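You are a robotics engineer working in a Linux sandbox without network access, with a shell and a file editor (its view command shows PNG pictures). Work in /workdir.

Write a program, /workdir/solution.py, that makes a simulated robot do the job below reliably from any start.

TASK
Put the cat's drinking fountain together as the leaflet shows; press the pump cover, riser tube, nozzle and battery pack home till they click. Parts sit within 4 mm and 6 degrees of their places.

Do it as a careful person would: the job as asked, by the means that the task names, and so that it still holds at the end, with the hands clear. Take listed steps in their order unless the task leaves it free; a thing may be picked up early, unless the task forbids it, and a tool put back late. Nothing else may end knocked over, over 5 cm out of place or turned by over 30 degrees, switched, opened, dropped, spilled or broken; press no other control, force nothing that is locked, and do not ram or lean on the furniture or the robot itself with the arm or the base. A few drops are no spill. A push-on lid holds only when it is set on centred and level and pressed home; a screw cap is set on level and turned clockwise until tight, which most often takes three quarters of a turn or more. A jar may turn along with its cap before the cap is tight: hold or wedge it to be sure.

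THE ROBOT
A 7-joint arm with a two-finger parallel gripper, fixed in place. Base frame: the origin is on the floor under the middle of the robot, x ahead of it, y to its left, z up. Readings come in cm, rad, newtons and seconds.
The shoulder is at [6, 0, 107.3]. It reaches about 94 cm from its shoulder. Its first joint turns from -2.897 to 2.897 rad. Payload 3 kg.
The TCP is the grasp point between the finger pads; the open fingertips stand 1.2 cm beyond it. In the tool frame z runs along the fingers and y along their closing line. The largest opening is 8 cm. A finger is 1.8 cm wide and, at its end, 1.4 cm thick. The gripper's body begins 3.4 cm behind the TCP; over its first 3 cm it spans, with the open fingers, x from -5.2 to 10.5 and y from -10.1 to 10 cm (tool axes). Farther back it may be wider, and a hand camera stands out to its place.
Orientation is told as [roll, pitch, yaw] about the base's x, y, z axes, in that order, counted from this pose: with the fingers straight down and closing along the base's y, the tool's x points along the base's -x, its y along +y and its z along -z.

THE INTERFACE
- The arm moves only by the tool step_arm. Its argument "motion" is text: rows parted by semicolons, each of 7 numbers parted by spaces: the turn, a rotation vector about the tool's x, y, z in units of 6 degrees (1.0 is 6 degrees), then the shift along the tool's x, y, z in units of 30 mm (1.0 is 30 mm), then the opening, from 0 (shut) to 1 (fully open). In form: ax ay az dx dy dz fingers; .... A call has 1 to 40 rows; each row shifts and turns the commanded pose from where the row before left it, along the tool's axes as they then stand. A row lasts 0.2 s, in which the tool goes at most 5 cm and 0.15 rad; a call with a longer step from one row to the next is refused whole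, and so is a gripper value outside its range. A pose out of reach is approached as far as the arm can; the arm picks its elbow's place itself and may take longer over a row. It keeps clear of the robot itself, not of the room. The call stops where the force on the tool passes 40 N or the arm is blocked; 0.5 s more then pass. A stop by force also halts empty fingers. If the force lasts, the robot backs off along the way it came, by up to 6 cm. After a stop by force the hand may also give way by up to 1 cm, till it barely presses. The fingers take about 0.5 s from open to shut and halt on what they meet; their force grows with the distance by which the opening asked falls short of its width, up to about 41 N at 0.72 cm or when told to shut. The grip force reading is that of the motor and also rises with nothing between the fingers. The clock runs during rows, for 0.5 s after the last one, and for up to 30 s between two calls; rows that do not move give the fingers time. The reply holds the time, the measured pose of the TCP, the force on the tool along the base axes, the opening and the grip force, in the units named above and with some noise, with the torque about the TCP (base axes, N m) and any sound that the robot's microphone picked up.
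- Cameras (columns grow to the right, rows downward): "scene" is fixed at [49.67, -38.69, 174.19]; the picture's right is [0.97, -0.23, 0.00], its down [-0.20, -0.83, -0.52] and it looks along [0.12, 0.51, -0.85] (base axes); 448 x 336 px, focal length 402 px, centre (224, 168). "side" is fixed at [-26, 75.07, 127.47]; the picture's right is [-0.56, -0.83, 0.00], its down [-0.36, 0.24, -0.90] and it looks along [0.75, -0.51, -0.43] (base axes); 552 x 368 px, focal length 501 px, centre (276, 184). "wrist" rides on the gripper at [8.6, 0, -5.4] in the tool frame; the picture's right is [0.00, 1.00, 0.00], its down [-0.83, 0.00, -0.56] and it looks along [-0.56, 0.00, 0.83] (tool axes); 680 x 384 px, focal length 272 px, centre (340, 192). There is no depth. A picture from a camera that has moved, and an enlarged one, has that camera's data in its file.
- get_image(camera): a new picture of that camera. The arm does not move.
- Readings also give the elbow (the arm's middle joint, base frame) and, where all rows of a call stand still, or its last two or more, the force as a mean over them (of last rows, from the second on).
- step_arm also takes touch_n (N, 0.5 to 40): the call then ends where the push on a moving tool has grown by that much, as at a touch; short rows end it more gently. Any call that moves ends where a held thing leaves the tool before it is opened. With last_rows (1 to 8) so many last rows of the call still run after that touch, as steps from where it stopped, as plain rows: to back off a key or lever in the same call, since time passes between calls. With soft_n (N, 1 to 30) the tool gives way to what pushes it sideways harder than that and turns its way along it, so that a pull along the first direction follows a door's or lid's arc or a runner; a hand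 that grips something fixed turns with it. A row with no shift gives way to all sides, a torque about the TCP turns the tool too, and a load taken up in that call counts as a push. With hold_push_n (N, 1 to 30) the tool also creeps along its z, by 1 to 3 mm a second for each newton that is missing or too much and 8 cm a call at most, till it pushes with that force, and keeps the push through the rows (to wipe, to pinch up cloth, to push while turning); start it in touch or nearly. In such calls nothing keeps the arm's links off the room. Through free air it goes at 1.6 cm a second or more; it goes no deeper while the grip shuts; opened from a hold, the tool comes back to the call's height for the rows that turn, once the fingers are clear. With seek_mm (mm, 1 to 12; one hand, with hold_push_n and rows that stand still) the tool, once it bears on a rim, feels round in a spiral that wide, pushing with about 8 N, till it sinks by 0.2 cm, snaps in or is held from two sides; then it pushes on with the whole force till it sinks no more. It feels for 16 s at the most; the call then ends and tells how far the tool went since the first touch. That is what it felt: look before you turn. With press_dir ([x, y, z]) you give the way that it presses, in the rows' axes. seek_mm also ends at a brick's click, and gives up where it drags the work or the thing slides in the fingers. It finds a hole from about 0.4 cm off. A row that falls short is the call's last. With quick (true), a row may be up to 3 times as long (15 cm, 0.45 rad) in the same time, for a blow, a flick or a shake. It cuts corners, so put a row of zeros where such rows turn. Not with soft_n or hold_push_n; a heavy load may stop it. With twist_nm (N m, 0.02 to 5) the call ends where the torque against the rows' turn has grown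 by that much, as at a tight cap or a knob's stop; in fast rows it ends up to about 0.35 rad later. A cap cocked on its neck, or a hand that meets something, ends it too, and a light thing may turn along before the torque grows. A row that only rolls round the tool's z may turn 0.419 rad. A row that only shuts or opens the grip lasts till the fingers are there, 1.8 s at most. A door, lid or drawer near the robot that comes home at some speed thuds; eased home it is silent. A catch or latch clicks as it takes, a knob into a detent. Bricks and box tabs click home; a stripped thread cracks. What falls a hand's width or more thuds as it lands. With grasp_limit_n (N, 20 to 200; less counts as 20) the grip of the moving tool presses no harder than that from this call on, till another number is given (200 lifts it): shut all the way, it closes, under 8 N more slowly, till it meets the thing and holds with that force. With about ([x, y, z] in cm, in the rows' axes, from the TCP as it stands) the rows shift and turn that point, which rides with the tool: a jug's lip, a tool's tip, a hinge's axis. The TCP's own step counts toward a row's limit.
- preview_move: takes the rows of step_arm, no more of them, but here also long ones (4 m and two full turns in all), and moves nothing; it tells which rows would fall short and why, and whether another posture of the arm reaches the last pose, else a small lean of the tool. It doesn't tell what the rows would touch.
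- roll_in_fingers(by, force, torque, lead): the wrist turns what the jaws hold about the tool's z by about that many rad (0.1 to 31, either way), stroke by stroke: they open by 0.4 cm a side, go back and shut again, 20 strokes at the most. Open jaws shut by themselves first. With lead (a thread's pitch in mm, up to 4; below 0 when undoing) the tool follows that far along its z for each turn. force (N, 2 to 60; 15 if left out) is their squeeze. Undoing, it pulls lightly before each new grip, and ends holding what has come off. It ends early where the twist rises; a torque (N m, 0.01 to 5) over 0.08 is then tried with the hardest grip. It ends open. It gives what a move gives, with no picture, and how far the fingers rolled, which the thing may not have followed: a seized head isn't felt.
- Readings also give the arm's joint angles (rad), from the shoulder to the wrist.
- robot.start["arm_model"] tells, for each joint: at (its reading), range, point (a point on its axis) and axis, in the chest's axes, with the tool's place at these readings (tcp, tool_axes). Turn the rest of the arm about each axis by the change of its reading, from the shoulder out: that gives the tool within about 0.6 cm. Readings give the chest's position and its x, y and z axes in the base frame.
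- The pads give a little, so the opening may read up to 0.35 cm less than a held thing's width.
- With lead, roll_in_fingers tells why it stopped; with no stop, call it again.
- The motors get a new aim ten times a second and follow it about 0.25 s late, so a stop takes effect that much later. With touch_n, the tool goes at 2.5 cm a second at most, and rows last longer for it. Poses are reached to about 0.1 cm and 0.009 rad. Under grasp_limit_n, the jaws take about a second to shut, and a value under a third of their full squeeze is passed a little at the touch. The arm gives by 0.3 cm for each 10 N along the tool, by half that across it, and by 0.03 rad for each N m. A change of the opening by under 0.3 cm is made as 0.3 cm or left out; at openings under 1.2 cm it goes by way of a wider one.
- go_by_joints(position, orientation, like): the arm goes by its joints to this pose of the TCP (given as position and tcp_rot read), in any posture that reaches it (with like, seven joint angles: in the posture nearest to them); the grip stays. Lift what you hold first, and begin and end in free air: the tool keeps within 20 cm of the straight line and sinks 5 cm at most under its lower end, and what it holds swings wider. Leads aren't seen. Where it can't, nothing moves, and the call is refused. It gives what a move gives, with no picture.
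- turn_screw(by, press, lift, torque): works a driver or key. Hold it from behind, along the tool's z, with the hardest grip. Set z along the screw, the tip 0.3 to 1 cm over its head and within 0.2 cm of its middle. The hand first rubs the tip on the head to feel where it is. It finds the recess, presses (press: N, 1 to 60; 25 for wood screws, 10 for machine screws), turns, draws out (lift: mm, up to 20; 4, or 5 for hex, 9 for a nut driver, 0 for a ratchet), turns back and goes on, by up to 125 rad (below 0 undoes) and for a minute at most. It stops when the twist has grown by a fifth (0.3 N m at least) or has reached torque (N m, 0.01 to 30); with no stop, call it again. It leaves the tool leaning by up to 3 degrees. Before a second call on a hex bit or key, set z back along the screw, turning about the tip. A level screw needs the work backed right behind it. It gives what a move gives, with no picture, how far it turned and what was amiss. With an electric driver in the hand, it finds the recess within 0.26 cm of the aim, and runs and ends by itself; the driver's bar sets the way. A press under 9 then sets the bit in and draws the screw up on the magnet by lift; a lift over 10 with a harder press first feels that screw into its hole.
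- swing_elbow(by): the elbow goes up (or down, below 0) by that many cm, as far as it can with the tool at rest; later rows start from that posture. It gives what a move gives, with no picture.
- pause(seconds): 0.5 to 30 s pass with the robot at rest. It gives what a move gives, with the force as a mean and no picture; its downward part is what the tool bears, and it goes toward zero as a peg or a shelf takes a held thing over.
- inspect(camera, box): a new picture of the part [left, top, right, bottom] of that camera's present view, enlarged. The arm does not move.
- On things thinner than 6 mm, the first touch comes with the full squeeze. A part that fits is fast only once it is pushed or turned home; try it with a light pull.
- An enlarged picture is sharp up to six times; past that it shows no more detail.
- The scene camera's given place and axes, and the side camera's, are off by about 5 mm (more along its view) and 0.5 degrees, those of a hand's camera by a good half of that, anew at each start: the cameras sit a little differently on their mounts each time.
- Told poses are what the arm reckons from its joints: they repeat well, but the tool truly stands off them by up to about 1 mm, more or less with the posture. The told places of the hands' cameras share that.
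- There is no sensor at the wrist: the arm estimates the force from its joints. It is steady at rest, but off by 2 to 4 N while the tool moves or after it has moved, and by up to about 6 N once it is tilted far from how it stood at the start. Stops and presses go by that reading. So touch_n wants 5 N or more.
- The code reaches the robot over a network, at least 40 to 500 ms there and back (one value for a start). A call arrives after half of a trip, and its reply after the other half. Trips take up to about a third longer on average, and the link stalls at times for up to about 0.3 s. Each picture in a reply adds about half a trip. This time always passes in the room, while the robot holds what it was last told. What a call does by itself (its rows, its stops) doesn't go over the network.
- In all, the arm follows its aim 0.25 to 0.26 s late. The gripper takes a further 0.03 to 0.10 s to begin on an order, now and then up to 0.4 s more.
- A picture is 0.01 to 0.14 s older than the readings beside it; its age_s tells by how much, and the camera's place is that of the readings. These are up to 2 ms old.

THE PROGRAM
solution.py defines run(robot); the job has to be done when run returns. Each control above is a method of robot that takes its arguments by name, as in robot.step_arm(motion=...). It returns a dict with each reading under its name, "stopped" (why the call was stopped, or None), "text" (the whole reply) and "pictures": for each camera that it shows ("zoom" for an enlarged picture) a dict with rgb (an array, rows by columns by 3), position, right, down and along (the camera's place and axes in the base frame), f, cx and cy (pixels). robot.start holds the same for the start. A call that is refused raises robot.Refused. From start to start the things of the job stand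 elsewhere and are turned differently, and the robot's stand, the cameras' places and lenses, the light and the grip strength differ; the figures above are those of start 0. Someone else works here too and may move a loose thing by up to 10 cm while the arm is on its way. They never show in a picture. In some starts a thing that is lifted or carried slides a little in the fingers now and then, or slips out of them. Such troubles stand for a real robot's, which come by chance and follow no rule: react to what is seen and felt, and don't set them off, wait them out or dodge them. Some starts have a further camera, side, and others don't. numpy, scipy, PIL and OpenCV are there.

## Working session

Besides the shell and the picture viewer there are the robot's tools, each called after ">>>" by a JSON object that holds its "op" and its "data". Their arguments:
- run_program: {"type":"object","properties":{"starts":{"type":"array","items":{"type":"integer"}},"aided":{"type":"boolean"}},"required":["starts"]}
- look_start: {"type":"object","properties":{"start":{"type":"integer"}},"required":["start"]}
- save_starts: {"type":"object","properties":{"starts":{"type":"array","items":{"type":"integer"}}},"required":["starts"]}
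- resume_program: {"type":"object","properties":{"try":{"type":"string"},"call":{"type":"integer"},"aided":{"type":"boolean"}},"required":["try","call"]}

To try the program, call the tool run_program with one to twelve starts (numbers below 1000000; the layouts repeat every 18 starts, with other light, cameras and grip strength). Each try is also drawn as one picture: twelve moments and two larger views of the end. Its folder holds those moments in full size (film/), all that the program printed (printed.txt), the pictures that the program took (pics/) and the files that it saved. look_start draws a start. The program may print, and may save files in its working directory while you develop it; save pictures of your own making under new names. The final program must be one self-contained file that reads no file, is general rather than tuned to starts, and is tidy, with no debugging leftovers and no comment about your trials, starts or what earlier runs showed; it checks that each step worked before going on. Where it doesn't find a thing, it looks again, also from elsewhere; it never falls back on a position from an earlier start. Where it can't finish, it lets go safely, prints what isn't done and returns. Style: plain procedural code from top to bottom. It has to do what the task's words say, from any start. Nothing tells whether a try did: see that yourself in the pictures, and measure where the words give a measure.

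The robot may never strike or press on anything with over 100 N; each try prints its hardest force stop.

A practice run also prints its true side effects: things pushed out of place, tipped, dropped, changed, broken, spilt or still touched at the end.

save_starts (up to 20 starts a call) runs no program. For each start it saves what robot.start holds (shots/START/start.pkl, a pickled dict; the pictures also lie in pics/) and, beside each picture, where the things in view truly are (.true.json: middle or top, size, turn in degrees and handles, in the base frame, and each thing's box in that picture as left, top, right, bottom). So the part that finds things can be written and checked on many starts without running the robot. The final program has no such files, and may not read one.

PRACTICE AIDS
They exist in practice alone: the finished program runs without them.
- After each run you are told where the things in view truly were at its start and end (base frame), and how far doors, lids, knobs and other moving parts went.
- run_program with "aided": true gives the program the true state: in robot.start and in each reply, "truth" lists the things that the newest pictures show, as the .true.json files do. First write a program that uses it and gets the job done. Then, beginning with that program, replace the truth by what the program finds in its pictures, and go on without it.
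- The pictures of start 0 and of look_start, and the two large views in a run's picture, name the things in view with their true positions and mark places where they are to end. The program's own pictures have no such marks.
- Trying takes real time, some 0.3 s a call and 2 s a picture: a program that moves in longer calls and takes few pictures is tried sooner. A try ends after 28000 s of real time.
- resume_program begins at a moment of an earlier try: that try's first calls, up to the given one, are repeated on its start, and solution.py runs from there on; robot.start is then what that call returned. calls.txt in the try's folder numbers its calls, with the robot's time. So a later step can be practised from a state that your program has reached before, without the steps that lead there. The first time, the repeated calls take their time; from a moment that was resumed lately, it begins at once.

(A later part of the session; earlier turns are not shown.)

```bash
cd /workdir && ls && cmp solution.py solution_084.py && echo same && ls src src_083 && diff -r src_083 src
```

```text
build.py
bw.py
bw2.py
bw3.py
cal1.py
dbg.py
dev.py
ds.py
ds2.py
e1.py
e10.py
e2.py
e3.py
e9.py
ed.py
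ends.png
ends.py
exp1.py
exp2.py
exp3.py
exp4.py
exp5.py
gl.py
hand.py
heat.py
heat2.py
hough.py
ins.py
lg.py
lib0.py
lib1.py
lint.py
lq.sh
m71.png
meas.py
mont.png
mont.py
pics
pk.py
pv.py
rep.py
runs
shapeopt.py
shots
solution.py
solution_084.py
src
src_019
src_046
src_057
src_072
src_075
src_083
st_q.py
start0
t1.py
t2.py
t3.py
t4.py
t5.py
t6.py
t7.py
t8.py
t9.py
t_b.py
t_c.py
t_dn.py
t_dy.py
t_h.py
t_mc.py
t_pd.py
t_rg.py
t_sq.py
tmp
truth.py
tz.py
v.png
walls.png
walls.py
x_bat.py
x_bp.py
x_by.py
x_dn.py
x_fl.py
x_gl.py
x_grid.py
x_holder.py
x_j.py
x_jd.py
x_rel.py
x_sl.py
x_tr.py
x_upto.py
x_where.py
yw.py
yw2.py
same
src:
a_head.py
b_parts.py
c_arm.py
d_vision.py
e_find.py
f_plan.py
g_look.py
h_job.py

src_083:
a_head.py
b_parts.py
c_arm.py
d_vision.py
e_find.py
f_plan.py
g_look.py
h_job.py
diff -r src_083/c_arm.py src/c_arm.py
62a63
>     job.jolted |= 'passed its limit' in str(reply.get('stopped'))
diff -r src_083/f_plan.py src/f_plan.py
5a6
> ROOM_BESIDE = 59.0      # the table reaches this far to either side of the leaflet's middle; a wall may stand beyond
76c77
<     """A cost for hand poses that come near something; infinite where they would touch it."""
---
>     """A cost for hand poses that come near something or near the table's ends; infinite where they would touch."""
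84a86,88
>     if job.leaflet is not None:
>         sideways = abs(apply(inv(job.leaflet) @ poses[live], HAND)[..., 0]).max(1)
>         cost[live] += 0.5 * np.maximum(sideways - ROOM_BESIDE, 0)
diff -r src_083/h_job.py src/h_job.py
344a345,348
>     if kind == 'dish':      # make up for the hand's drift just before the two hubs meet
>         lower(shifted(seated, 1.6 * UP), 0.2)
>         seated = shifted(seated, (seated - job.tool)[:3, 3] * (1, 1, 0))
>         lower(shifted(seated, 1.3 * UP), 0.2)
421a426,432
> def lift_and_put_down():
>     rise(2.5, 1.0)
>     rise(4)
>     measure_hold()
>     put_down()
> 
> 
446,449c457
<         rise(2.5, 1.0)
<         rise(4)
<         measure_hold()
<         put_down()
---
>         lift_and_put_down()
470c478
< def get_clear():
---
> def recover(thing, trouble):
471a480
>     print('The %s: %s.' % (thing.kind, trouble))
475,476c484,486
<         except Exception as trouble:
<             print('While getting clear: %s.' % trouble)
---
>         except Exception as further:
>             print('While getting clear: %s.' % further)
>     thing.mishaps, thing.astray = thing.mishaps + 1, True
494d503
<             print('The %s: %s.' % (thing.kind, trouble))
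496,497c505
<             get_clear()
<             thing.mishaps, thing.astray = thing.mishaps + 1, True
---
>             recover(thing, trouble)
502a511,527
> def fit_dish(dish):
>     """Fit the dish. A jolt may turn the basket under it unseen, so after one lift it off again and see to the basket."""
>     basket, job.jolted = named('basket'), False
>     if not fit_part(dish) or not job.jolted:
>         return dish.fitted
>     print('The dish was jolted: looking at the basket again.')
>     dish.fitted = False
>     try:
>         grip = choose_grip(dish, True)
>         if grip and pick(dish, *grip):
>             lift_and_put_down()
>             basket.fitted = False
>     except Exception as trouble:
>         recover(dish, trouble)
>     return fit_part(basket) and fit_part(dish)
> 
> 
504c529
<     job.robot, job.offset, job.mount_error, job.clicked = robot, np.eye(4), np.eye(4), False
---
>     job.robot, job.offset, job.mount_error, job.clicked, job.jolted = robot, np.eye(4), np.eye(4), False, False
539c564
<             if not fit_part(thing):
---
>             if not (fit_dish if thing.kind == 'dish' else fit_part)(thing):
```

```bash
cd /workdir && cp -r src src_089 && cp src_083/c_arm.py src/c_arm.py && cp src_083/h_job.py src/h_job.py && cat src/h_job.py
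```

```text
# ---------------------------------------------------------------- picking up and putting down

def grip_at(tip, yaw, lean, place=(0, 0)):
    """The hand with its pads centred over a place and the lowest corner of its fingertips at a height."""
    T = hand_at((*place, tip + 0.9 * np.cos(lean) + 0.75 * abs(np.sin(lean))), yaw, lean)
    return T @ pose((0, 0, -0.3))


def rest_for(kind, hold):
    """How a part so held can be set on the table with the hand clear of it: standing if it can be, else lying."""
    leans = np.arange(-1.5, 1.0, 0.02)
    hands = pose(np.zeros((len(leans), 3)), leans[:, None] * (0, -1, 0)) @ DOWN
    parts = hands @ hold
    floor, tilts = lowest(kind, parts), np.arccos(np.clip(parts[:, 2, 2], -1, 1))
    middles = apply(parts, centre_of(kind)[None])[:, 0]
    lying = middles[:, 2] - floor + 0.5 * tilts + 3 * np.maximum(tilts - 1.6, 0) + 0.05 * abs(leans)
    costs = np.where(tilts < (0.13 if kind in ('impeller', 'riser', 'battery') else 0.5), tilts, 10 + lying)
    body = box_points(HAND_BOXES, 99)
    costs += 300 * np.maximum(floor + 0.55 - apply(hands, body)[..., 2].min(1), 0)
    costs += 300 * np.maximum(floor - 0.05 - apply(hands, box_points(fingers(2), 99))[..., 2].min(1), 0)
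    best = costs.argmin()
    upright = pose(turn=heading(parts[best, :3, 0]) * UP)
    if tilts[best] < 0.04 and apply(upright @ inv(hold), body)[:, 2].min() > 0.51:
        return upright
    return shifted(parts[best], -np.r_[middles[best, :2], floor[best]])


def grips_on_fallen(thing, onward):
    """Ways to hold a part that has fallen over: those that let it be turned upward, or those that only move it."""
    kind, T = thing.kind, thing.pose
    floor, length = lowest(kind, T), 2 * centre_of(kind)[2]
    waist, width = WAISTS[kind]
    upturned = tilt_of(T) > 2.6
    closing = T[:3, 1] if upturned else np.cross(UP, T[:3, 2])
    width = 2.0 if kind == 'battery' and abs(closing @ T[:3, 1]) < 0.7 else width
    if upturned:
        ways = [(length - waist, 0, 0, width)] if kind == 'battery' else [(waist, k * np.pi / 6, 0, width) for k in range(6)]
    elif onward:
        ways = [(waist, 0, 0, width)]
    else:
        ways = [(along, 0, skew, width) for along in (length / 2 + np.array([0, -1.5, 1.5]) if kind in LYING else [waist])
                for skew in np.arange(-7, 8) * 0.15 if abs(skew) < (1.1 if kind == 'riser' else 0.35)]
        ways += [(length / 2, np.pi / 2, 0, length)] if kind == 'battery' else []
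    leans = np.arange(-1.35, 0.9, 0.1) if onward else (0, -0.25, 0.25, -0.5, -0.7)
    lifts, grips = (0, 0.4, 0.8) if width > 4.2 else (0, 0.4), []
    for along, side, skew, across in ways:
        point = apply(T, along * UP[None])[0]
        for flip, lean, lift in product((0, np.pi), leans, lifts):
            tip = max(floor + 0.19, point[2] + 0.3 - 0.9 * np.cos(lean) - 0.75 * abs(np.sin(lean))) + lift
            grip = inv(T) @ grip_at(tip, heading(closing) + np.pi / 2 + side + skew + flip, lean, point[:2])
            cost = 3 * lift + 3 * abs(skew) + (abs(lean - 0.25) if onward else 2 * abs(lean) + 0.3 * abs(along - length / 2))
            tilt = tilt_of(rest_for(kind, inv(grip))) if onward else 0
            if tilt < tilt_of(T) - 0.7:
                grips.append((grip, (across + 1.8 * abs(np.sin(skew))) / np.cos(skew) + 1.7, across, cost + 8 * tilt))
    return grips


def grips_for(thing, onward, fineness=1):
    """Ways to hold a part as (hand pose in its frame, opening, width, cost).

    Those that lead onward let a standing part be fitted and a fallen one be stood up; the others only move it.
    """
    kind = thing.kind
    if tilt_of(thing.pose) > FALLEN and kind in WAISTS:
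        return grips_on_fallen(thing, onward)
    tip, width = GRIPS[kind][0 if onward else 1]
    yaws = np.linspace(0, 2 * np.pi, {'battery': 2, 'riser': 12}.get(kind, 24 * fineness), endpoint=False)
    leans = np.linspace(-0.75, 0.45, 8 * fineness + 1)
    if onward:
        leans = leans[abs(leans) < (0.46 if kind in (*WIDE, 'filter', 'flower') else 0.31 if kind == 'battery' else 0.01)]
    return [(grip_at(tip, yaw, lean), width + 1.5, width, 4 * abs(lean) + 10 * abs(thing.pose[2, :3] @ level(yaw + np.pi / 2)))
            for yaw, lean in product(yaws, leans)]


def seat_of(thing):
    """The pose in which a part belongs, on the part that takes it as that was last measured."""
    mate, height, entry = STEPS[thing.kind]
    T = named(mate).pose
    if thing.kind == 'filter':
        place = apply(T, POCKETS)[sum(other.fitted for other in job.things if other.kind == 'filter')]
    else:
        place = apply(T, (job.table + height + entry - T[2, 3]) * UP[None])[0]
    return pose((*place[:2], job.table + height), heading(named('holder').pose[:3, 0]) * UP)


def seatings(thing, grip, maps):
    """The turns in which a part so held may go onto its seat: the hand's poses, the turns and their costs.

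    The riser has twelve flats, which have to be in line with those in the basket's hub.
    """
    count, first = {'basket': (3, 0), 'battery': (2, 0), 'riser': (12, 0.5)}.get(thing.kind, (24, 0))
    turns = pose(np.zeros((count, 3)), (np.arange(count)[:, None] + first) * 2 * np.pi / count * UP)
    seat, entry = seat_of(thing), STEPS[thing.kind][2]
    hands = seat @ turns @ grip
    short = np.maximum(0.15 - headroom(maps[0], hands, HAND).min(1), 0)
    costs = risk(maps, shifted(hands, short[:, None] * UP)) + np.where(short < 1.1, 2.5 * short, np.inf)
    costs += strain(shifted(hands, (entry + 3) * UP))
    if thing.kind == 'filter':
        askew = abs(hands[:, :3, 1] @ level(heading(seat[:3, 3] - named('basket').pose[:3, 3])))
        costs += np.where(askew < 0.3, 2 * askew, np.inf)
    for index in np.flatnonzero(np.isfinite(costs)) if thing.kind in ('filter', 'battery') else ():
        eye = (hands[index] @ job.mount)[:3, 3] + (entry + 1) * UP
        costs[index] += 2 * hidden(apply(seat, ring(2.0, entry + 1)), eye, others_than(thing)).mean()
    return hands, turns, costs


def out_of_sight(thing, hand):
    """The share of a part that other things hide from the camera of a hand at this pose."""
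    points = apply(thing.pose, SHAPES[thing.kind][0].points[::10])
    return hidden(points, (hand @ job.mount)[:3, 3], others_than(thing)).mean()


def choose_grip(thing, onward):
    """The best grip on a part that keeps the hand clear of everything and the part in view, or None."""
    maps = relief(thing)
    for fineness in (1, 3):
        grips = grips_for(thing, onward, fineness)
        if not grips:
            return None
        hands = thing.pose @ np.array([grip[0] for grip in grips])
        openings = np.minimum([grip[1] for grip in grips], 8)
        costs = np.array([grip[3] for grip in grips]) + job.random.uniform(0, 0.7 * thing.mishaps, len(grips))
        for opening in set(openings):
            costs[openings == opening] += risk(maps, hands[openings == opening], opening)
        if np.isfinite(costs).sum() > 3:
            break
    order = np.argsort(costs)
    costs[order[40:]] = np.inf
    for index in order[:40][np.isfinite(costs[order[:40]])]:
        costs[index] += 4 * out_of_sight(thing, shifted(hands[index], 5 * UP))
        if onward and tilt_of(thing.pose) < FALLEN:
            costs[index] += seatings(thing, grips[index][0], maps)[2].min()
    best = cheapest(hands, costs, 5)
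    return None if best is None else grips[best][:3]


def find_flats():
    """Feel round the standing riser with light grips, then hold it by two of its twelve flats, where it is thinnest."""
    for _ in range(3):
        start, widths = job.aim, []
        turns = np.arange(5) * np.pi / 30 * np.sign(hand_values(start)[6] - 0.785)
        for turn in turns:
            set_fingers(2.0)
            send([start @ pose(turn=turn * UP)])
            set_fingers(0, grasp_limit_n=20)
            widths.append(job.width)
        thinnest = turns[2] + np.angle(-np.exp(12j * (turns - turns[2])) @ widths) / 12
        set_fingers(2.0)
        send(between(job.aim, start @ pose(turn=thinnest * UP)))
        grasp()
        if job.width < np.mean(widths) - 0.005:
            return


def pick(thing, grip, opening, width):
    """Look at a part once more from just above it and take it. Returns False if it lies the other way round."""
    before = thing.pose
    job.opening = min(opening, 8)
    travel(shifted(before @ grip, 5 * UP))
    if out_of_sight(thing, job.tool) < 0.5 and not measure(thing, 0.8):
        thing.pose, thing.last_seen = None, middle_of(thing)
        raise RuntimeError('it is no longer where it was')
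    if (thing.pose[:3, 2] @ before[:3, 2]) < 0.9:
        return False
    goal = thing.pose @ grip
    move(shifted(goal, 3 * UP))
    if lower(shifted(goal, 0.8 * UP), 0.5, 7) > 0.3 or lower(goal, 0.15, 7) > 0.3:
        raise RuntimeError('the hand met something on its way down')
    if thing.kind == 'sleeve':
        set_fingers(FOAM_OPENING)
        job.opening = min(job.opening, job.width)       # dented foam would not follow the fingers outward
    else:
        grasp()
    slack = 1.1 if thing.kind == 'sleeve' or opening > width + 2 else 0.5
    if not gripping(width) or abs(job.width - (width - 0.15)) > slack:
        raise RuntimeError('the fingers missed it')
    hold = inv(job.tool) @ thing.pose
    swing = np.cross(hold[:3, 2], (0, 1, 0))
    if width < 6:
        hold = pose(turn=-np.arcsin(hold[1, 2]) * swing / norm(swing)) @ hold
    hold[1, 3] -= apply(hold, centre_of(thing.kind)[None])[0, 1]
    job.held, job.hold, thing.width = thing, hold, width
    if thing.kind == 'riser' and tilt_of(thing.pose) < 0.1:
        find_flats()
    return True


def measure_hold(more=np.zeros((0, 3))):
    """Measure how the part now sits in the fingers. Returns the picture, which also shows the further points, or None."""
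    kind = job.held.kind
    turning = TURNING.get(kind, 0) if abs(job.hold[2, 2]) > 0.85 else 0.1
    squash = np.diag([1, job.width / job.held.width if kind == 'sleeve' else 1, 1, 1])
    for wide in (1, 3):
        pic = picture(np.vstack([around(kind, job.tool @ job.hold, 0.7 * wide), more]))
        reach, spread = np.array([(0.5, 0.1, 0.7, 0.02, 0.2), (0.2, 0.05, 0.2, 0.01, 0.06)]) * wide
        T, quality = fit([pic], SHAPES[kind], pic.tool @ squash @ job.hold, (*reach, turning), (),
                         pic.tool @ pose((0, 0, 0.6)), (*spread, turning))
        if quality > 0.28:
            hold = inv(pic.tool @ squash) @ T
            job.hold = pose(hold[:3, 3], turn_of(hold))
            return pic
    return None


def let_go():
    """Open the fingers a little, then lift the hand straight off the part."""
    thing, job.held = job.held, None
    thing.pose = job.tool @ job.hold
    set_fingers(max(job.width + 1.3, thing.width + 1))
    rise(2.5, 1.0)
    rise(4)


def bare(points):
    """Whether each point has been seen to be bare table."""
    return np.any([share(view, view.table, points[..., None, :]) > 0 for view in job.views], 0)


def put_down():
    """Set the held part on a free spot of the table, standing if the grip allows it."""
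    thing = job.held
    maps, radius, rest = relief(thing), LOOKS[thing.kind][2], rest_for(thing.kind, job.hold)
    spots = np.array([on_table(r, job.toward + a) for r in np.arange(34, 68, 3.0) for a in np.arange(-1.5, 1.5, 3.5 / r)])
    rings = spots[:, None] + np.vstack([ring(r, 0, 16) for r in np.arange(0.5, radius + 3, 1.0)])
    free = (maps[1][lookup(maps[1], cells(rings))].max(1) == 0) & (bare(rings[:, -16:]).mean(1) > 0.9)
    spots = spots[free & (norm(spots - named('bowl').pose[:3, 3], axis=1) > 20)]
    spots = spots[np.argsort(norm(spots - job.tool[:3, 3], axis=1))]
    places = np.array([pose(spot, (bearing(spot) + turn) * UP) @ rest for spot in spots[::1 + len(spots) // 40]
                       for turn in np.arange(12) * np.pi / 6]).reshape(-1, 4, 4)
    if not len(places):
        raise RuntimeError('there is no free spot on the table')
    hands = places @ inv(job.hold)
    costs = risk(maps, hands, thing.width + 1.5) + 0.02 * norm(places[:, :3, 3] - job.tool[:3, 3], axis=1)
    for grip, opening, _, _ in sorted(grips_for(SimpleNamespace(kind=thing.kind, pose=rest), True), key=lambda g: g[3])[:1]:
        costs += np.minimum(risk(maps, shifted(places @ grip, 0.5 * UP), opening), 10)
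    facing = (hands[:, :2, 2] * level(heading((hands[:, :3, 3] - job.shoulder).T))[:, :2]).sum(1)
    costs += np.where(hands[:, 2, 2] > -0.6, 2 * (1 + facing), 0)
    costs += 4 * np.maximum(abs(heading((places[:, :3, 3] - job.shoulder).T)) - 1.6, 0)
    best = cheapest(hands, costs, 4)
    if best is None:
        raise RuntimeError('no free spot on the table can be reached')
    travel(shifted(hands[best], 3 * UP), feeling=True)
    measured = measure_hold() is not None
    goal = places[best] @ inv(job.hold)
    lower(shifted(goal, 1.0 * UP), 0.5)
    lower(shifted(goal, (-0.25 if measured else -1.5) * UP), 0.15)
    let_go()
    thing.pose, thing.astray = places[best], not measured or tilt_of(rest) > 0


def draw_nearer(thing):
    """Hook the shut fingers inside the rim of a wide part whose hub is out of reach, and draw it toward the robot."""
    middle, maps, tip = thing.pose[:3, 3], relief(thing), 0.55 if thing.kind == 'dish' else 1.1
    yaws, hands, pulls, costs = bearing(middle) + np.pi + np.arange(-5, 6) * 0.2, [], [], []
    for yaw, length, lean in product(yaws, (4, 7, 10), (-0.6, -0.75)):
        swept = middle + ring(LOOKS[thing.kind][2], 0, 48) + np.linspace(1, length, 6)[:, None, None] * level(yaw)
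        hands.append(grip_at(job.table + tip, yaw, lean, (middle + 5.3 * level(yaw))[:2]))
        pulls.append(length * level(yaw))
        far = max(norm((middle + pulls[-1] - job.shoulder)[:2]) - 82, 0)
        costs.append(np.inf if maps[0][lookup(maps[0], cells(swept))].any() else far + 0.1 * length)
    hands = np.array(hands)
    best = cheapest(hands, costs + risk(relief(), hands, 0) + risk(maps, shifted(hands, np.array(pulls)), 0), 3)
    if best is None:
        raise RuntimeError('the hand cannot get at it')
    job.opening = 0
    travel(shifted(hands[best], 3 * UP))
    lower(shifted(hands[best], -0.2 * UP), 0.2)
    move(shifted(job.aim, pulls[best] * (1 + 1 / norm(pulls[best]))), 0.6)
    rise(4)
    thing.pose = shifted(thing.pose, pulls[best])


# ---------------------------------------------------------------- fitting the parts

def measure_mate(pic, mate, others):
    """Measure the part that is to take the next one: close round its last place and, failing that, more widely."""
    turning, results = TURNING.get(mate.kind, 0), []
    for wide in (1, 3):
        reach, spread = np.array([(0.45, 0.45, 0, 0, 0, turning), (0.1, 0.1, 0, 0, 0, turning)]) * wide
        results.append(fit([pic], SHAPES[mate.kind], mate.pose, reach, others, spread=spread))
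        if results[-1][1] > 0.45:
            break
    T, quality = results[-1] if results[-1][1] > results[0][1] + 0.1 else results[0]
    if quality < 0.3:
        raise RuntimeError('its seat is not where it was')
    mate.pose = T


def measure_seat(thing, grip):
    """Measure a seat that may be hidden later on, from above where the hand is going to hold the part."""
    mate = named(STEPS[thing.kind][0])
    hands, _, costs = seatings(thing, grip, relief(thing))
    travel(shifted(hands[costs.argmin()], max(STEPS[thing.kind][2] + 2.5, 7.2) * UP))
    measure_mate(picture(around(mate.kind, mate.pose, 1)), mate, others_than(mate))


def line_up(thing, turn, height, aside):
    """Hold the part over its seat, measuring both in one picture, till they are in line."""
    mate = named(STEPS[thing.kind][0])
    for _ in range(3):
        pic = measure_hold(apply(seat_of(thing), ring(2.6, STEPS[thing.kind][2])))
        if pic is None or tilt_of(pic.tool @ job.hold) > 0.25:
            raise RuntimeError('it is not in the fingers as it should be')
        rim, wall = apply(seat_of(thing), ring(2.3, 0.6)), (SHAPES['bowl'], named('bowl').pose)
        walled_off = thing.kind == 'filter' and hidden(rim, pic.pose[:3, 3], [wall]).mean() > 0.15
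        if thing.kind not in WIDE and not walled_off:
            measure_mate(pic, mate, others_than(mate) + [(SHAPES[thing.kind], pic.tool @ job.hold)])
        goal = shifted(seat_of(thing) @ turn @ inv(job.hold), aside)
        off = (goal @ job.hold - pic.tool @ job.hold)[:2, 3]
        there = norm(off) < 0.12 and norm(turn_of(inv(goal) @ pic.tool)) < 0.02
        move(shifted(goal, height * UP), 1.0)
        if there:
            break
    return goal


def work_down(goal):
    """Ease a part that has caught on the riser past the catch, rocking and twisting it under a firm push."""
    heights = []
    while job.tool[2, 3] > goal[2, 3] + 0.3 and len(heights) < 14:
        heights.append(job.tool[2, 3])
        if len(heights) > 4 and heights[-5] < heights[-1] + 0.1:
            break
        pressed = shifted(goal, max(heights[-1] - goal[2, 3] - min(0.45 + 0.15 * len(heights), 0.9), 0) * UP)
        pivot = pose((pressed @ job.hold)[:3, 3] + UP)
        turns = (*0.04 * level(len(heights) + np.arange(5) * np.pi / 2), (-1) ** len(heights) * 0.5 * UP, 0 * UP)
        way = [job.aim, pressed] + [pivot @ pose(turn=turn) @ inv(pivot) @ pressed for turn in turns]
        send([T for a, b in zip(way, way[1:]) for T in between(a, b, 0.3, 0.08)] + [pressed] * 2)
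        check_hold()
        if job.force[2] < 7:
            lower(goal, 0.2)
    ease_off()


def bring_home(thing, seated):
    """Lower the held part onto its seat, feeling for the way in, and press it till it clicks if it is one that does.

    Returns False if it found no way in and has to be lifted again.
    """
    kind, job.clicked = thing.kind, False
    floor = max(0.12 - headroom(relief(thing)[0], seated, HAND).min(), 0.05)
    enough = seated[2, 3] + max(floor + 0.25, CLICKS.get(kind, 0))
    lower(shifted(seated, floor * UP), 0.2)
    if kind in ('basket', 'flower'):
        if job.tool[2, 3] > seated[2, 3] + STEPS[kind][2] - 0.25:
            return False
        work_down(shifted(seated, floor * UP))
        return True
    if job.tool[2, 3] > enough and floor < 0.1 and kind != 'filter':       # forcing a filter would turn the basket
        if job.tool[2, 3] > seated[2, 3] + 0.8:
            push(10, seek_mm=3)
        else:
            push(12)        # it is nearly in, and feeling round would drag what lies below
        ease_off()
    if job.tool[2, 3] > enough:
        return False
    if kind in CLICKS:
        for force in (12, 17, 22, 26, 30, 30, 30):
            if not job.clicked:
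                push(force)
        ease_off()
        thing.clicked |= job.clicked
    return True


def insert(thing):
    """Carry the held part to its seat, bring it home and let it go."""
    hands, turns, costs = seatings(thing, inv(job.hold), relief(thing))
    entry = STEPS[thing.kind][2]
    best = cheapest(hands, costs, entry + 2)
    if best is None:
        raise RuntimeError('its seat cannot be reached with this grip')
    travel(shifted(hands[best], (entry + 1.5) * UP), feeling=True)
    for aside in np.vstack([np.zeros((2, 3)), ring(0.15, 0, 6)[[0, 3, 1, 4, 2, 5]]]):
        seated = line_up(thing, turns[best], entry + 0.8, aside)
        if bring_home(thing, seated):
            let_go()
            return
        rise(entry + 0.8 + seated[2, 3] - job.tool[2, 3], 1.0)
    raise RuntimeError('it would not go in')


def upright_on_seat(thing):
    """The pose on its seat that is nearest to a part's present one.

    A part that reaches well into its seat cannot stand just beside it, so such a seat is taken to be where the part is.
    """
    seat = seat_of(thing)
    if STEPS[thing.kind][2] > 0.8 and norm((thing.pose - seat)[:2, 3]) < 1.5:
        seat[:2, 3] = thing.pose[:2, 3]
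    turn = heading((inv(seat) @ thing.pose)[:3, 0])
    if thing.kind == 'basket':
        turn -= (turn + np.pi / 3) % (2 * np.pi / 3) - np.pi / 3
    return seat @ pose(turn=turn * UP)


def note_if_home(thing):
    """Count a part as fitted if it has been measured on its seat and, if it is one that clicks, has clicked."""
    seat = upright_on_seat(thing)
    miss = inv(seat) @ thing.pose
    straight = tilt_of(miss) < 0.09 and abs(heading(miss[:3, 0])) < 0.04 + 0.01 * thing.mishaps
    if straight and max(norm(miss[:2, 3]), abs(miss[2, 3])) < 0.35 and thing.clicked == (thing.kind in CLICKS):
        thing.pose, thing.fitted = seat @ pose(miss[:3, 3] * (1, 1, 0)), True
    return thing.fitted


def check_seated(thing):
    """Look whether the part that was just let go sits on its seat, and note exactly where."""
    set_fingers(8)
    thing.pose = upright_on_seat(thing)
    pic = picture(around(thing.kind, thing.pose, 1.5))
    shape, others, turning = SHAPES[thing.kind], others_than(thing), TURNING.get(thing.kind, 0)
    thing.pose, quality = fit([pic], shape, thing.pose, (0.4, 0.4, 0.6, 0.1, 0.1, turning), others,
                              spread=(0.2, 0.2, 0.2, 0.03, 0.03, turning))
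    if quality < 0.3 or not note_if_home(thing):
        raise RuntimeError('it does not seem to sit home')
    thing.pose = fit([pic], shape, thing.pose, (0.2, 0.2, 0, 0, 0, turning), others)[0]


def advance(thing):
    """Bring a part that has been found one stage nearer to its seat: move it, stand it up, fit it or push it home."""
    miss = (thing.pose - upright_on_seat(thing))[:3, 3]
    entered = norm(miss[:2]) < 0.5 and miss[2] < STEPS[thing.kind][2] - 0.2 and tilt_of(thing.pose) < 0.2
    fallen = tilt_of(thing.pose) > FALLEN
    onward = choose_grip(thing, True)
    grip = onward or choose_grip(thing, False)
    if grip is None and thing.kind in WIDE and thing.pose[2, 3] < job.table + 0.3:
        draw_nearer(thing)
        return
    if grip is None:
        raise RuntimeError('the hand cannot get at it')
    if onward and thing.kind in (*WIDE, 'filter') and not fallen and not entered:
        measure_seat(thing, grip[0])
    if not pick(thing, *grip):
        return
    if entered and (bring_home(thing, upright_on_seat(thing) @ inv(job.hold)) or thing.clicked):
        let_go()
        check_seated(thing)
    elif onward and not fallen:
        rise(2.5, 1.0)
        insert(thing)
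        check_seated(thing)
    else:
        rise(2.5, 1.0)
        rise(4)
        measure_hold()
        put_down()


def put_aside():
    if job.held:
        rise(5, 1.5)
        put_down()


def set_down_here():
    if job.held:
        lower(shifted(job.aim, (job.table + 1.5 - job.aim[2, 3]) * UP), 0.4)
        let_go()


def draw_back():
    job.held = None
    set_fingers(job.width + 1)
    rise(5, 1.5)


def get_clear():
    """After a mishap: put down what the hand still holds, on a free spot or else right below, and lift the hand."""
    for step in (put_aside, set_down_here, draw_back):
        try:
            step()
        except Exception as trouble:
            print('While getting clear: %s.' % trouble)


def fit_part(thing):
    """Get one part onto its seat, trying afresh after a mishap. Returns whether it is fitted."""
    troubles = ['']
    while not thing.fitted and len(troubles) < 15:
        try:
            job.opening = 8
            if troubles[-1] or thing.kind == 'basket':
                check_bowl()
            if not locate(thing):
                raise RuntimeError('it is not to be found')
            thing.astray = False
            if not note_if_home(thing):
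                advance(thing)
            troubles.append('')
        except Exception as trouble:
            print('The %s: %s.' % (thing.kind, trouble))
            troubles.append(str(trouble))
            get_clear()
            thing.mishaps, thing.astray = thing.mishaps + 1, True
        if troubles.count('it is not to be found') == 2 or troubles.count('the hand cannot get at it') == 4:
            break
    return thing.fitted


def begin(robot):
    job.robot, job.offset, job.mount_error, job.clicked = robot, np.eye(4), np.eye(4), False
    note(robot.start)
    job.aim, job.opening, job.held, job.hold = job.tool, 8, None, None
    job.mount = inv(job.tool) @ camera_of(robot.start['pictures']['wrist'])
    job.shoulder = np.add(robot.start['chest position'], robot.start['arm_model']['point'][0])
    job.table, job.leaflet, job.views, job.random = 74.0, None, [], np.random.default_rng(0)
    kinds = ['bowl', 'holder', 'block'] + [kind for kind in STEPS for _ in range(3 if kind == 'filter' else 1)]
    job.things = [SimpleNamespace(kind=kind, pose=None, last_seen=None, fitted=kind in ('bowl', 'holder'), seen=False,
                                  astray=False, clicked=False, mishaps=0) for kind in kinds]
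    scene = camera_of(robot.start['pictures']['scene'])
    job.middle = scene[:3, 3] + scene[:3, 2] * (job.table - scene[2, 3]) / scene[2, 2]
    job.toward = bearing(job.middle)


def get_bearings():
    """Find the bowl and the leaflet and calibrate the camera, starting over if that goes wrong."""
    for _ in range(3):
        try:
            find_bowl()
            if job.leaflet is None:
                find_leaflet()
            calibrate()
            return
        except RuntimeError as trouble:
            print('Looking again: %s.' % trouble)
    raise RuntimeError('the bowl and the leaflet could not be measured')


def run(robot):
    begin(robot)
    parts = [thing for thing in job.things if thing.kind in STEPS]
    try:
        get_bearings()
        survey()
        for thing in parts:
            if not fit_part(thing):
                break
        rise(8)
    except Exception as trouble:
        print('Stopped: %s.' % trouble)
    left = [thing.kind for thing in parts if not thing.fitted]
    print('Not fitted: %s.' % ', '.join(left) if left else 'The fountain is put together.')
```

```bash
cd /workdir && cat src/a_head.py src/c_arm.py && cat build.py lint.py ed.py
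```

```text
"""Put the cat's drinking fountain together.

Lengths are in cm, angles in rad, and a pose is a 4x4 matrix in the base frame. Each part is found
with the wrist camera, picked up, measured in the fingers, set over its measured seat, lowered or
pressed home, and looked at again before the next one is fetched.
"""
from itertools import product
from types import SimpleNamespace

import cv2
import numpy as np
from numpy.linalg import inv, norm
from scipy.ndimage import map_coordinates
from scipy.spatial import cKDTree
from scipy.spatial.transform import Rotation

job = SimpleNamespace()     # what is known about the robot and the table in this run
UP = np.array([0.0, 0.0, 1.0])


# ---------------------------------------------------------------- geometry

def pose(at=(0, 0, 0), turn=(0, 0, 0)):
    """The pose (or stack of poses) with this place and rotation vector."""
    at = np.asarray(at, float)
    T = np.tile(np.eye(4), at.shape[:-1] + (1, 1))
    T[..., :3, :3] = Rotation.from_rotvec(np.array(turn, float)).as_matrix()
    T[..., :3, 3] = at
    return T


def apply(T, points):
    return points @ np.swapaxes(T[..., :3, :3], -1, -2) + T[..., None, :3, 3]


def shifted(T, by):
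    return pose(by, 0 * np.asarray(by)) @ T


def turn_of(T):
    return Rotation.from_matrix(T[:3, :3]).as_rotvec()


def heading(v):
    return np.arctan2(v[1], v[0])


def level(angle):
    return np.stack([np.cos(angle), np.sin(angle), 0 * np.asarray(angle)], -1)


def tilt_of(T):
    return np.arccos(np.clip(T[2, 2], -1, 1))


def lathe(*outline, at=(0, 0, 0)):
    """A round solid from its (radius, height) outline, which runs outward, up and back in."""
    outline = np.array(outline, float)
    sides = np.roll(outline, -1, 0) - outline
    lengths = norm(sides, axis=1)
    sides /= lengths[:, None]
    gap = 0.06 + 0.03 * outline[:, 0].max()
    points, tangents, walls = [], [], []
    for corner, before, side, length in zip(outline, np.roll(sides, 1, 0), sides, lengths):
        if corner[0] > 0 and before[0] * side[1] - before[1] * side[0] > 0.6:
            angles = np.linspace(0, 2 * np.pi, int(2 * np.pi * corner[0] / gap), endpoint=False)
            points.append(corner[0] * level(angles) + corner[1] * UP + at)
            tangents.append(level(angles + np.pi / 2))
        if side[1] > 0.3:
            walls += [[*(corner + s * side), *side] for s in np.arange(gap / 2, length, gap)]
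    section = np.zeros(np.int32(outline.max(0)[::-1] * 50) + 6, np.uint8)
    cv2.fillPoly(section, [np.int32(np.round(outline * 50)) + [0, 2]], 1)
    radius = outline[:, 0].max()
    return SimpleNamespace(points=np.vstack(points), tangents=np.vstack(tangents), at=np.array(at), outline=outline,
                           walls=np.array(walls), rounding=0, section=cv2.erode(section, np.ones((5, 5))),
                           low=np.add(at, [-radius, -radius, outline[:, 1].min()]),
                           high=np.add(at, [radius, radius, outline[:, 1].max()]))


def wires(*ends):
    """Straight edges, each given by its two ends."""
    points, tangents = [], []
    for a, b in np.array(ends, float):
        count = int(np.clip(norm(b - a) / 0.15, 6, 40))
        points.append(np.linspace(a, b, count + 2)[1:-1])
        tangents.append(np.tile((b - a) / norm(b - a), (count, 1)))
    return SimpleNamespace(points=np.vstack(points), tangents=np.vstack(tangents), walls=(), rounding=0, low=None, outline=None)


def rectangle(x, y, z, gap=0.0):
    """The ends of a level rectangle's sides, drawn back from its corners by gap."""
    return [side for s in (-1, 1) for side in (((s * x, gap - y, z), (s * x, y - gap, z)),
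                                               ((gap - x, s * y, z), (x - gap, s * y, z)))]


def block(x, y, z, rounding):
    """A box with rounded edges that stands on its origin, with these half widths and this height."""
    posts = [((i * x, j * y, rounding), (i * x, j * y, z - rounding)) for i in (-1, 1) for j in (-1, 1)]
    piece = wires(*rectangle(x, y, 0, rounding), *rectangle(x, y, z, rounding), *posts)
    piece.outward = np.sign(piece.points - z / 2 * UP) * (abs(piece.tangents) < 0.5)
    piece.low, piece.high = np.array([-x, -y, 0]) + 0.7 * rounding, np.array([x, y, z]) - 0.7 * rounding
    piece.rounding, piece.section = rounding, None
    return piece


# ---------------------------------------------------------------- moving the arm

DOWN = pose(turn=(0, np.pi, 0))


def hand_at(at, yaw, lean=0.0):
    """The hand with its camera behind it as seen along yaw, and its fingers leaning forward by lean."""
    return pose(at, yaw * UP) @ pose(turn=(0, -lean, 0)) @ DOWN


def bearing(point):
    return heading(point - job.shoulder)


def on_table(radius, angle):
    return job.shoulder * (1, 1, 0) + radius * level(angle) + job.table * UP


def hand_values(T):
    """A hand pose as place, lean and roll of the wrist, with the roll counted within the last joint's range."""
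    local = pose(turn=-bearing(T[:3, 3]) * UP) @ T @ DOWN
    axis = np.cross(UP, local[:3, 2])
    lean = axis * tilt_of(local) / max(norm(axis), 1e-9)
    roll = heading((pose(turn=-lean) @ local)[:3, 0])
    return np.r_[T[:3, 3], lean, (roll + 2.36) % (2 * np.pi) - 2.36]


def between(start, end, pace=4.0, turn=0.13):
    """Hand poses, one for each row, on the way from start to end: straight, but for a bend round the robot."""
    first, last = hand_values(start), hand_values(end)
    nearest = min(36, *(norm(v[:2] - job.shoulder[:2]) for v in (first, last)))

    def poses(shares):
        v = first + shares[:, None] * (last - first)
        out = v[:, :2] - job.shoulder[:2]
        v[:, :2] += out * np.maximum(nearest / norm(out, axis=1, keepdims=True) - 1, 0)
        facing = pose(v[:, :3], heading(out.T)[:, None] * UP)
        return facing @ pose(0 * v[:, :3], v[:, 3:6]) @ pose(0 * v[:, :3], v[:, 6:] * UP) @ DOWN

    shares = np.linspace(0, 1, 61)
    steps = inv(poses(shares[:-1])) @ poses(shares[1:])
    turns = Rotation.from_matrix(steps[:, :3, :3]).magnitude()
    rows = np.r_[0, np.cumsum(np.maximum(norm(steps[:, :3, 3], axis=1) / pace, turns / turn) + 1e-6)]
    return list(poses(np.interp(np.linspace(0, rows[-1], int(rows[-1]) + 2)[1:], rows, shares)))


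def motion(start, poses):
    rows = []
    for T in poses:
        step = job.offset @ inv(start) @ T @ inv(job.offset)
        rows.append(' '.join('%.4f' % v for v in (*turn_of(step) / np.radians(6), *step[:3, 3] / 3, job.opening / 8)))
        start = T
    return ';'.join(rows)


def note(reply):
    told = pose(reply['position'], Rotation.from_euler('xyz', reply['tcp_rot']).as_rotvec()) @ DOWN
    job.tool, job.force = told @ job.offset, reply['force']
    job.width, job.squeeze, job.joints = reply['width'], reply['finger_force'], reply['joint angles']
    job.clicked |= any(word in str(reply.get('heard')) for word in ('snap', 'click'))
    return reply


def send(poses, **options):
    """Run the rows that lead through these poses. Returns why they were stopped, or None."""
    for first in range(0, len(poses), 40):
        stopped = note(job.robot.step_arm(motion=motion(job.aim, poses[first:first + 40]), **options))['stopped']
        job.aim = job.tool if stopped else poses[first:first + 40][-1]
        if stopped:
            return stopped
    return None


def gripping(width):
    """Whether the fingers bear on something of about this width. A low force is read again, since foam gives way."""
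    for _ in range(3):
        if job.squeeze < 0.45:
            send([job.aim])
    return job.squeeze >= 0.45 and job.width > 0.5 * width


def check_hold():
    if job.held:
        job.held.last_seen = job.tool[:3, 3]
        if not gripping(job.held.width):
            job.held.pose, job.held = None, None
            raise RuntimeError('it slipped out of the fingers')


def move(goal, pace=4.0):
    """Take the hand straight to a pose through free air."""
    for _ in range(4):
        stopped = send(between(job.aim, goal, pace))
        check_hold()
        if stopped and 'left the tool' not in stopped:
            raise RuntimeError('the arm was stopped: ' + stopped)
        miss = inv(job.aim) @ job.tool
        close = norm(miss[:3, 3]) < 0.16 and norm(turn_of(miss)) < 0.02
        job.aim = job.aim @ pose(0.25 * miss[:3, 3], 0.25 * turn_of(miss)) if close else job.tool
        if close and not stopped:
            return
    if norm(job.tool[:3, 3] - goal[:3, 3]) > 0.4:
        raise RuntimeError('the hand did not get there')


def rise(by, pace=4.0):
    move(shifted(job.aim, by * UP), pace)


def lower(goal, pace=0.3, touch=6):
    """Go toward a pose till something holds the hand up. Returns how far short of it the hand ended."""
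    short = np.inf
    for _ in range(6):
        stopped = send(between(job.aim, goal, pace), touch_n=touch)
        check_hold()
        before, short = short, norm(job.tool[:3, 3] - goal[:3, 3])
        if not stopped or short < 0.15 or (before - short < 0.12 and 'left the tool' not in stopped):
            break
    return short


def set_fingers(opening, **options):
    job.opening = float(np.clip(opening, 0, 8))
    return send([job.aim], **options)


def grasp():
    """Shut the fingers gently, so that they do not jolt the part, and only then squeeze with their full force."""
    set_fingers(0, grasp_limit_n=20)
    set_fingers(0, grasp_limit_n=200)


def push(force, **options):
    """Push straight down with a force, giving way to what pushes the hand sideways."""
    eased = shifted(job.aim, np.multiply(job.force, (0.012, 0.012, 0)))
    send([eased] * 10, hold_push_n=force, press_dir=[float(v) for v in -job.tool[2, :3]], **options)


def ease_off():
    """Take the push off the hand again."""
    for _ in range(5):
        if job.force[2] > 4:
            send([shifted(job.aim, 0.03 * (job.force[2] - 1) * UP)])
    job.aim = job.tool
import glob,sys,re
s=''.join(open(f).read() for f in sorted(glob.glob('/workdir/src/[a-z]_*.py')))
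if 'final' not in sys.argv:
    for a in sys.argv[1:]: s+='\n\n'+open(a).read()
    names=[n for n in 'find_bowl calibrate survey locate measure choose_grip pick measure_hold put_down line_up insert press let_go check_seated advance recover fit_dish overview check_bowl find_leaflet leaflet_in hunt examine pose_in colour_peaks confirm work_down bring_home find_flats measure_seat draw_nearer'.split() if 'def %s('%n in s]
    s+='\nWRAP=%r\n'%names+open('/workdir/dbg.py').read()
open('/workdir/solution.py','w').write(s);compile(s,'s','exec');print(len(s.splitlines()),'lines')
import ast,builtins,sys,symtable
s=open('/workdir/solution.py').read();t=symtable.symtable(s,'s','exec');G={x.get_name() for x in t.get_symbols() if x.is_assigned() or x.is_imported() or x.is_namespace()}|set(dir(builtins))
used=set()
def walk(t):
    for x in t.get_symbols():
        if x.is_global() and x.is_referenced():
            used.add(x.get_name())
            if x.get_name() not in G: print('undefined',t.get_name(),x.get_name())
    for c in t.get_children(): walk(c)
walk(t);print('unused',[x.get_name() for x in t.get_symbols() if x.get_name() not in used and not x.is_referenced()])
print('long',[i+1 for i,l in enumerate(s.split('# ---- development')[0].splitlines()) if len(l)>130])
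def sub(f,a,b):
    f='/workdir/src/'+f if '/' not in f else f
    s=open(f).read();assert s.count(a)==1,(f,s.count(a),a);open(f,'w').write(s.replace(a,b))
def fn(f,name,text):
    import re
    f='/workdir/src/'+f;s=open(f).read()
    m=re.search(r'^def %s\(.*?(?=^\n\n(def |# --|[A-Z_]+ = )|\Z)'%name,s,re.S|re.M);assert m,name
    open(f,'w').write(s[:m.start()]+text.lstrip('\n')+s[m.end():])
```

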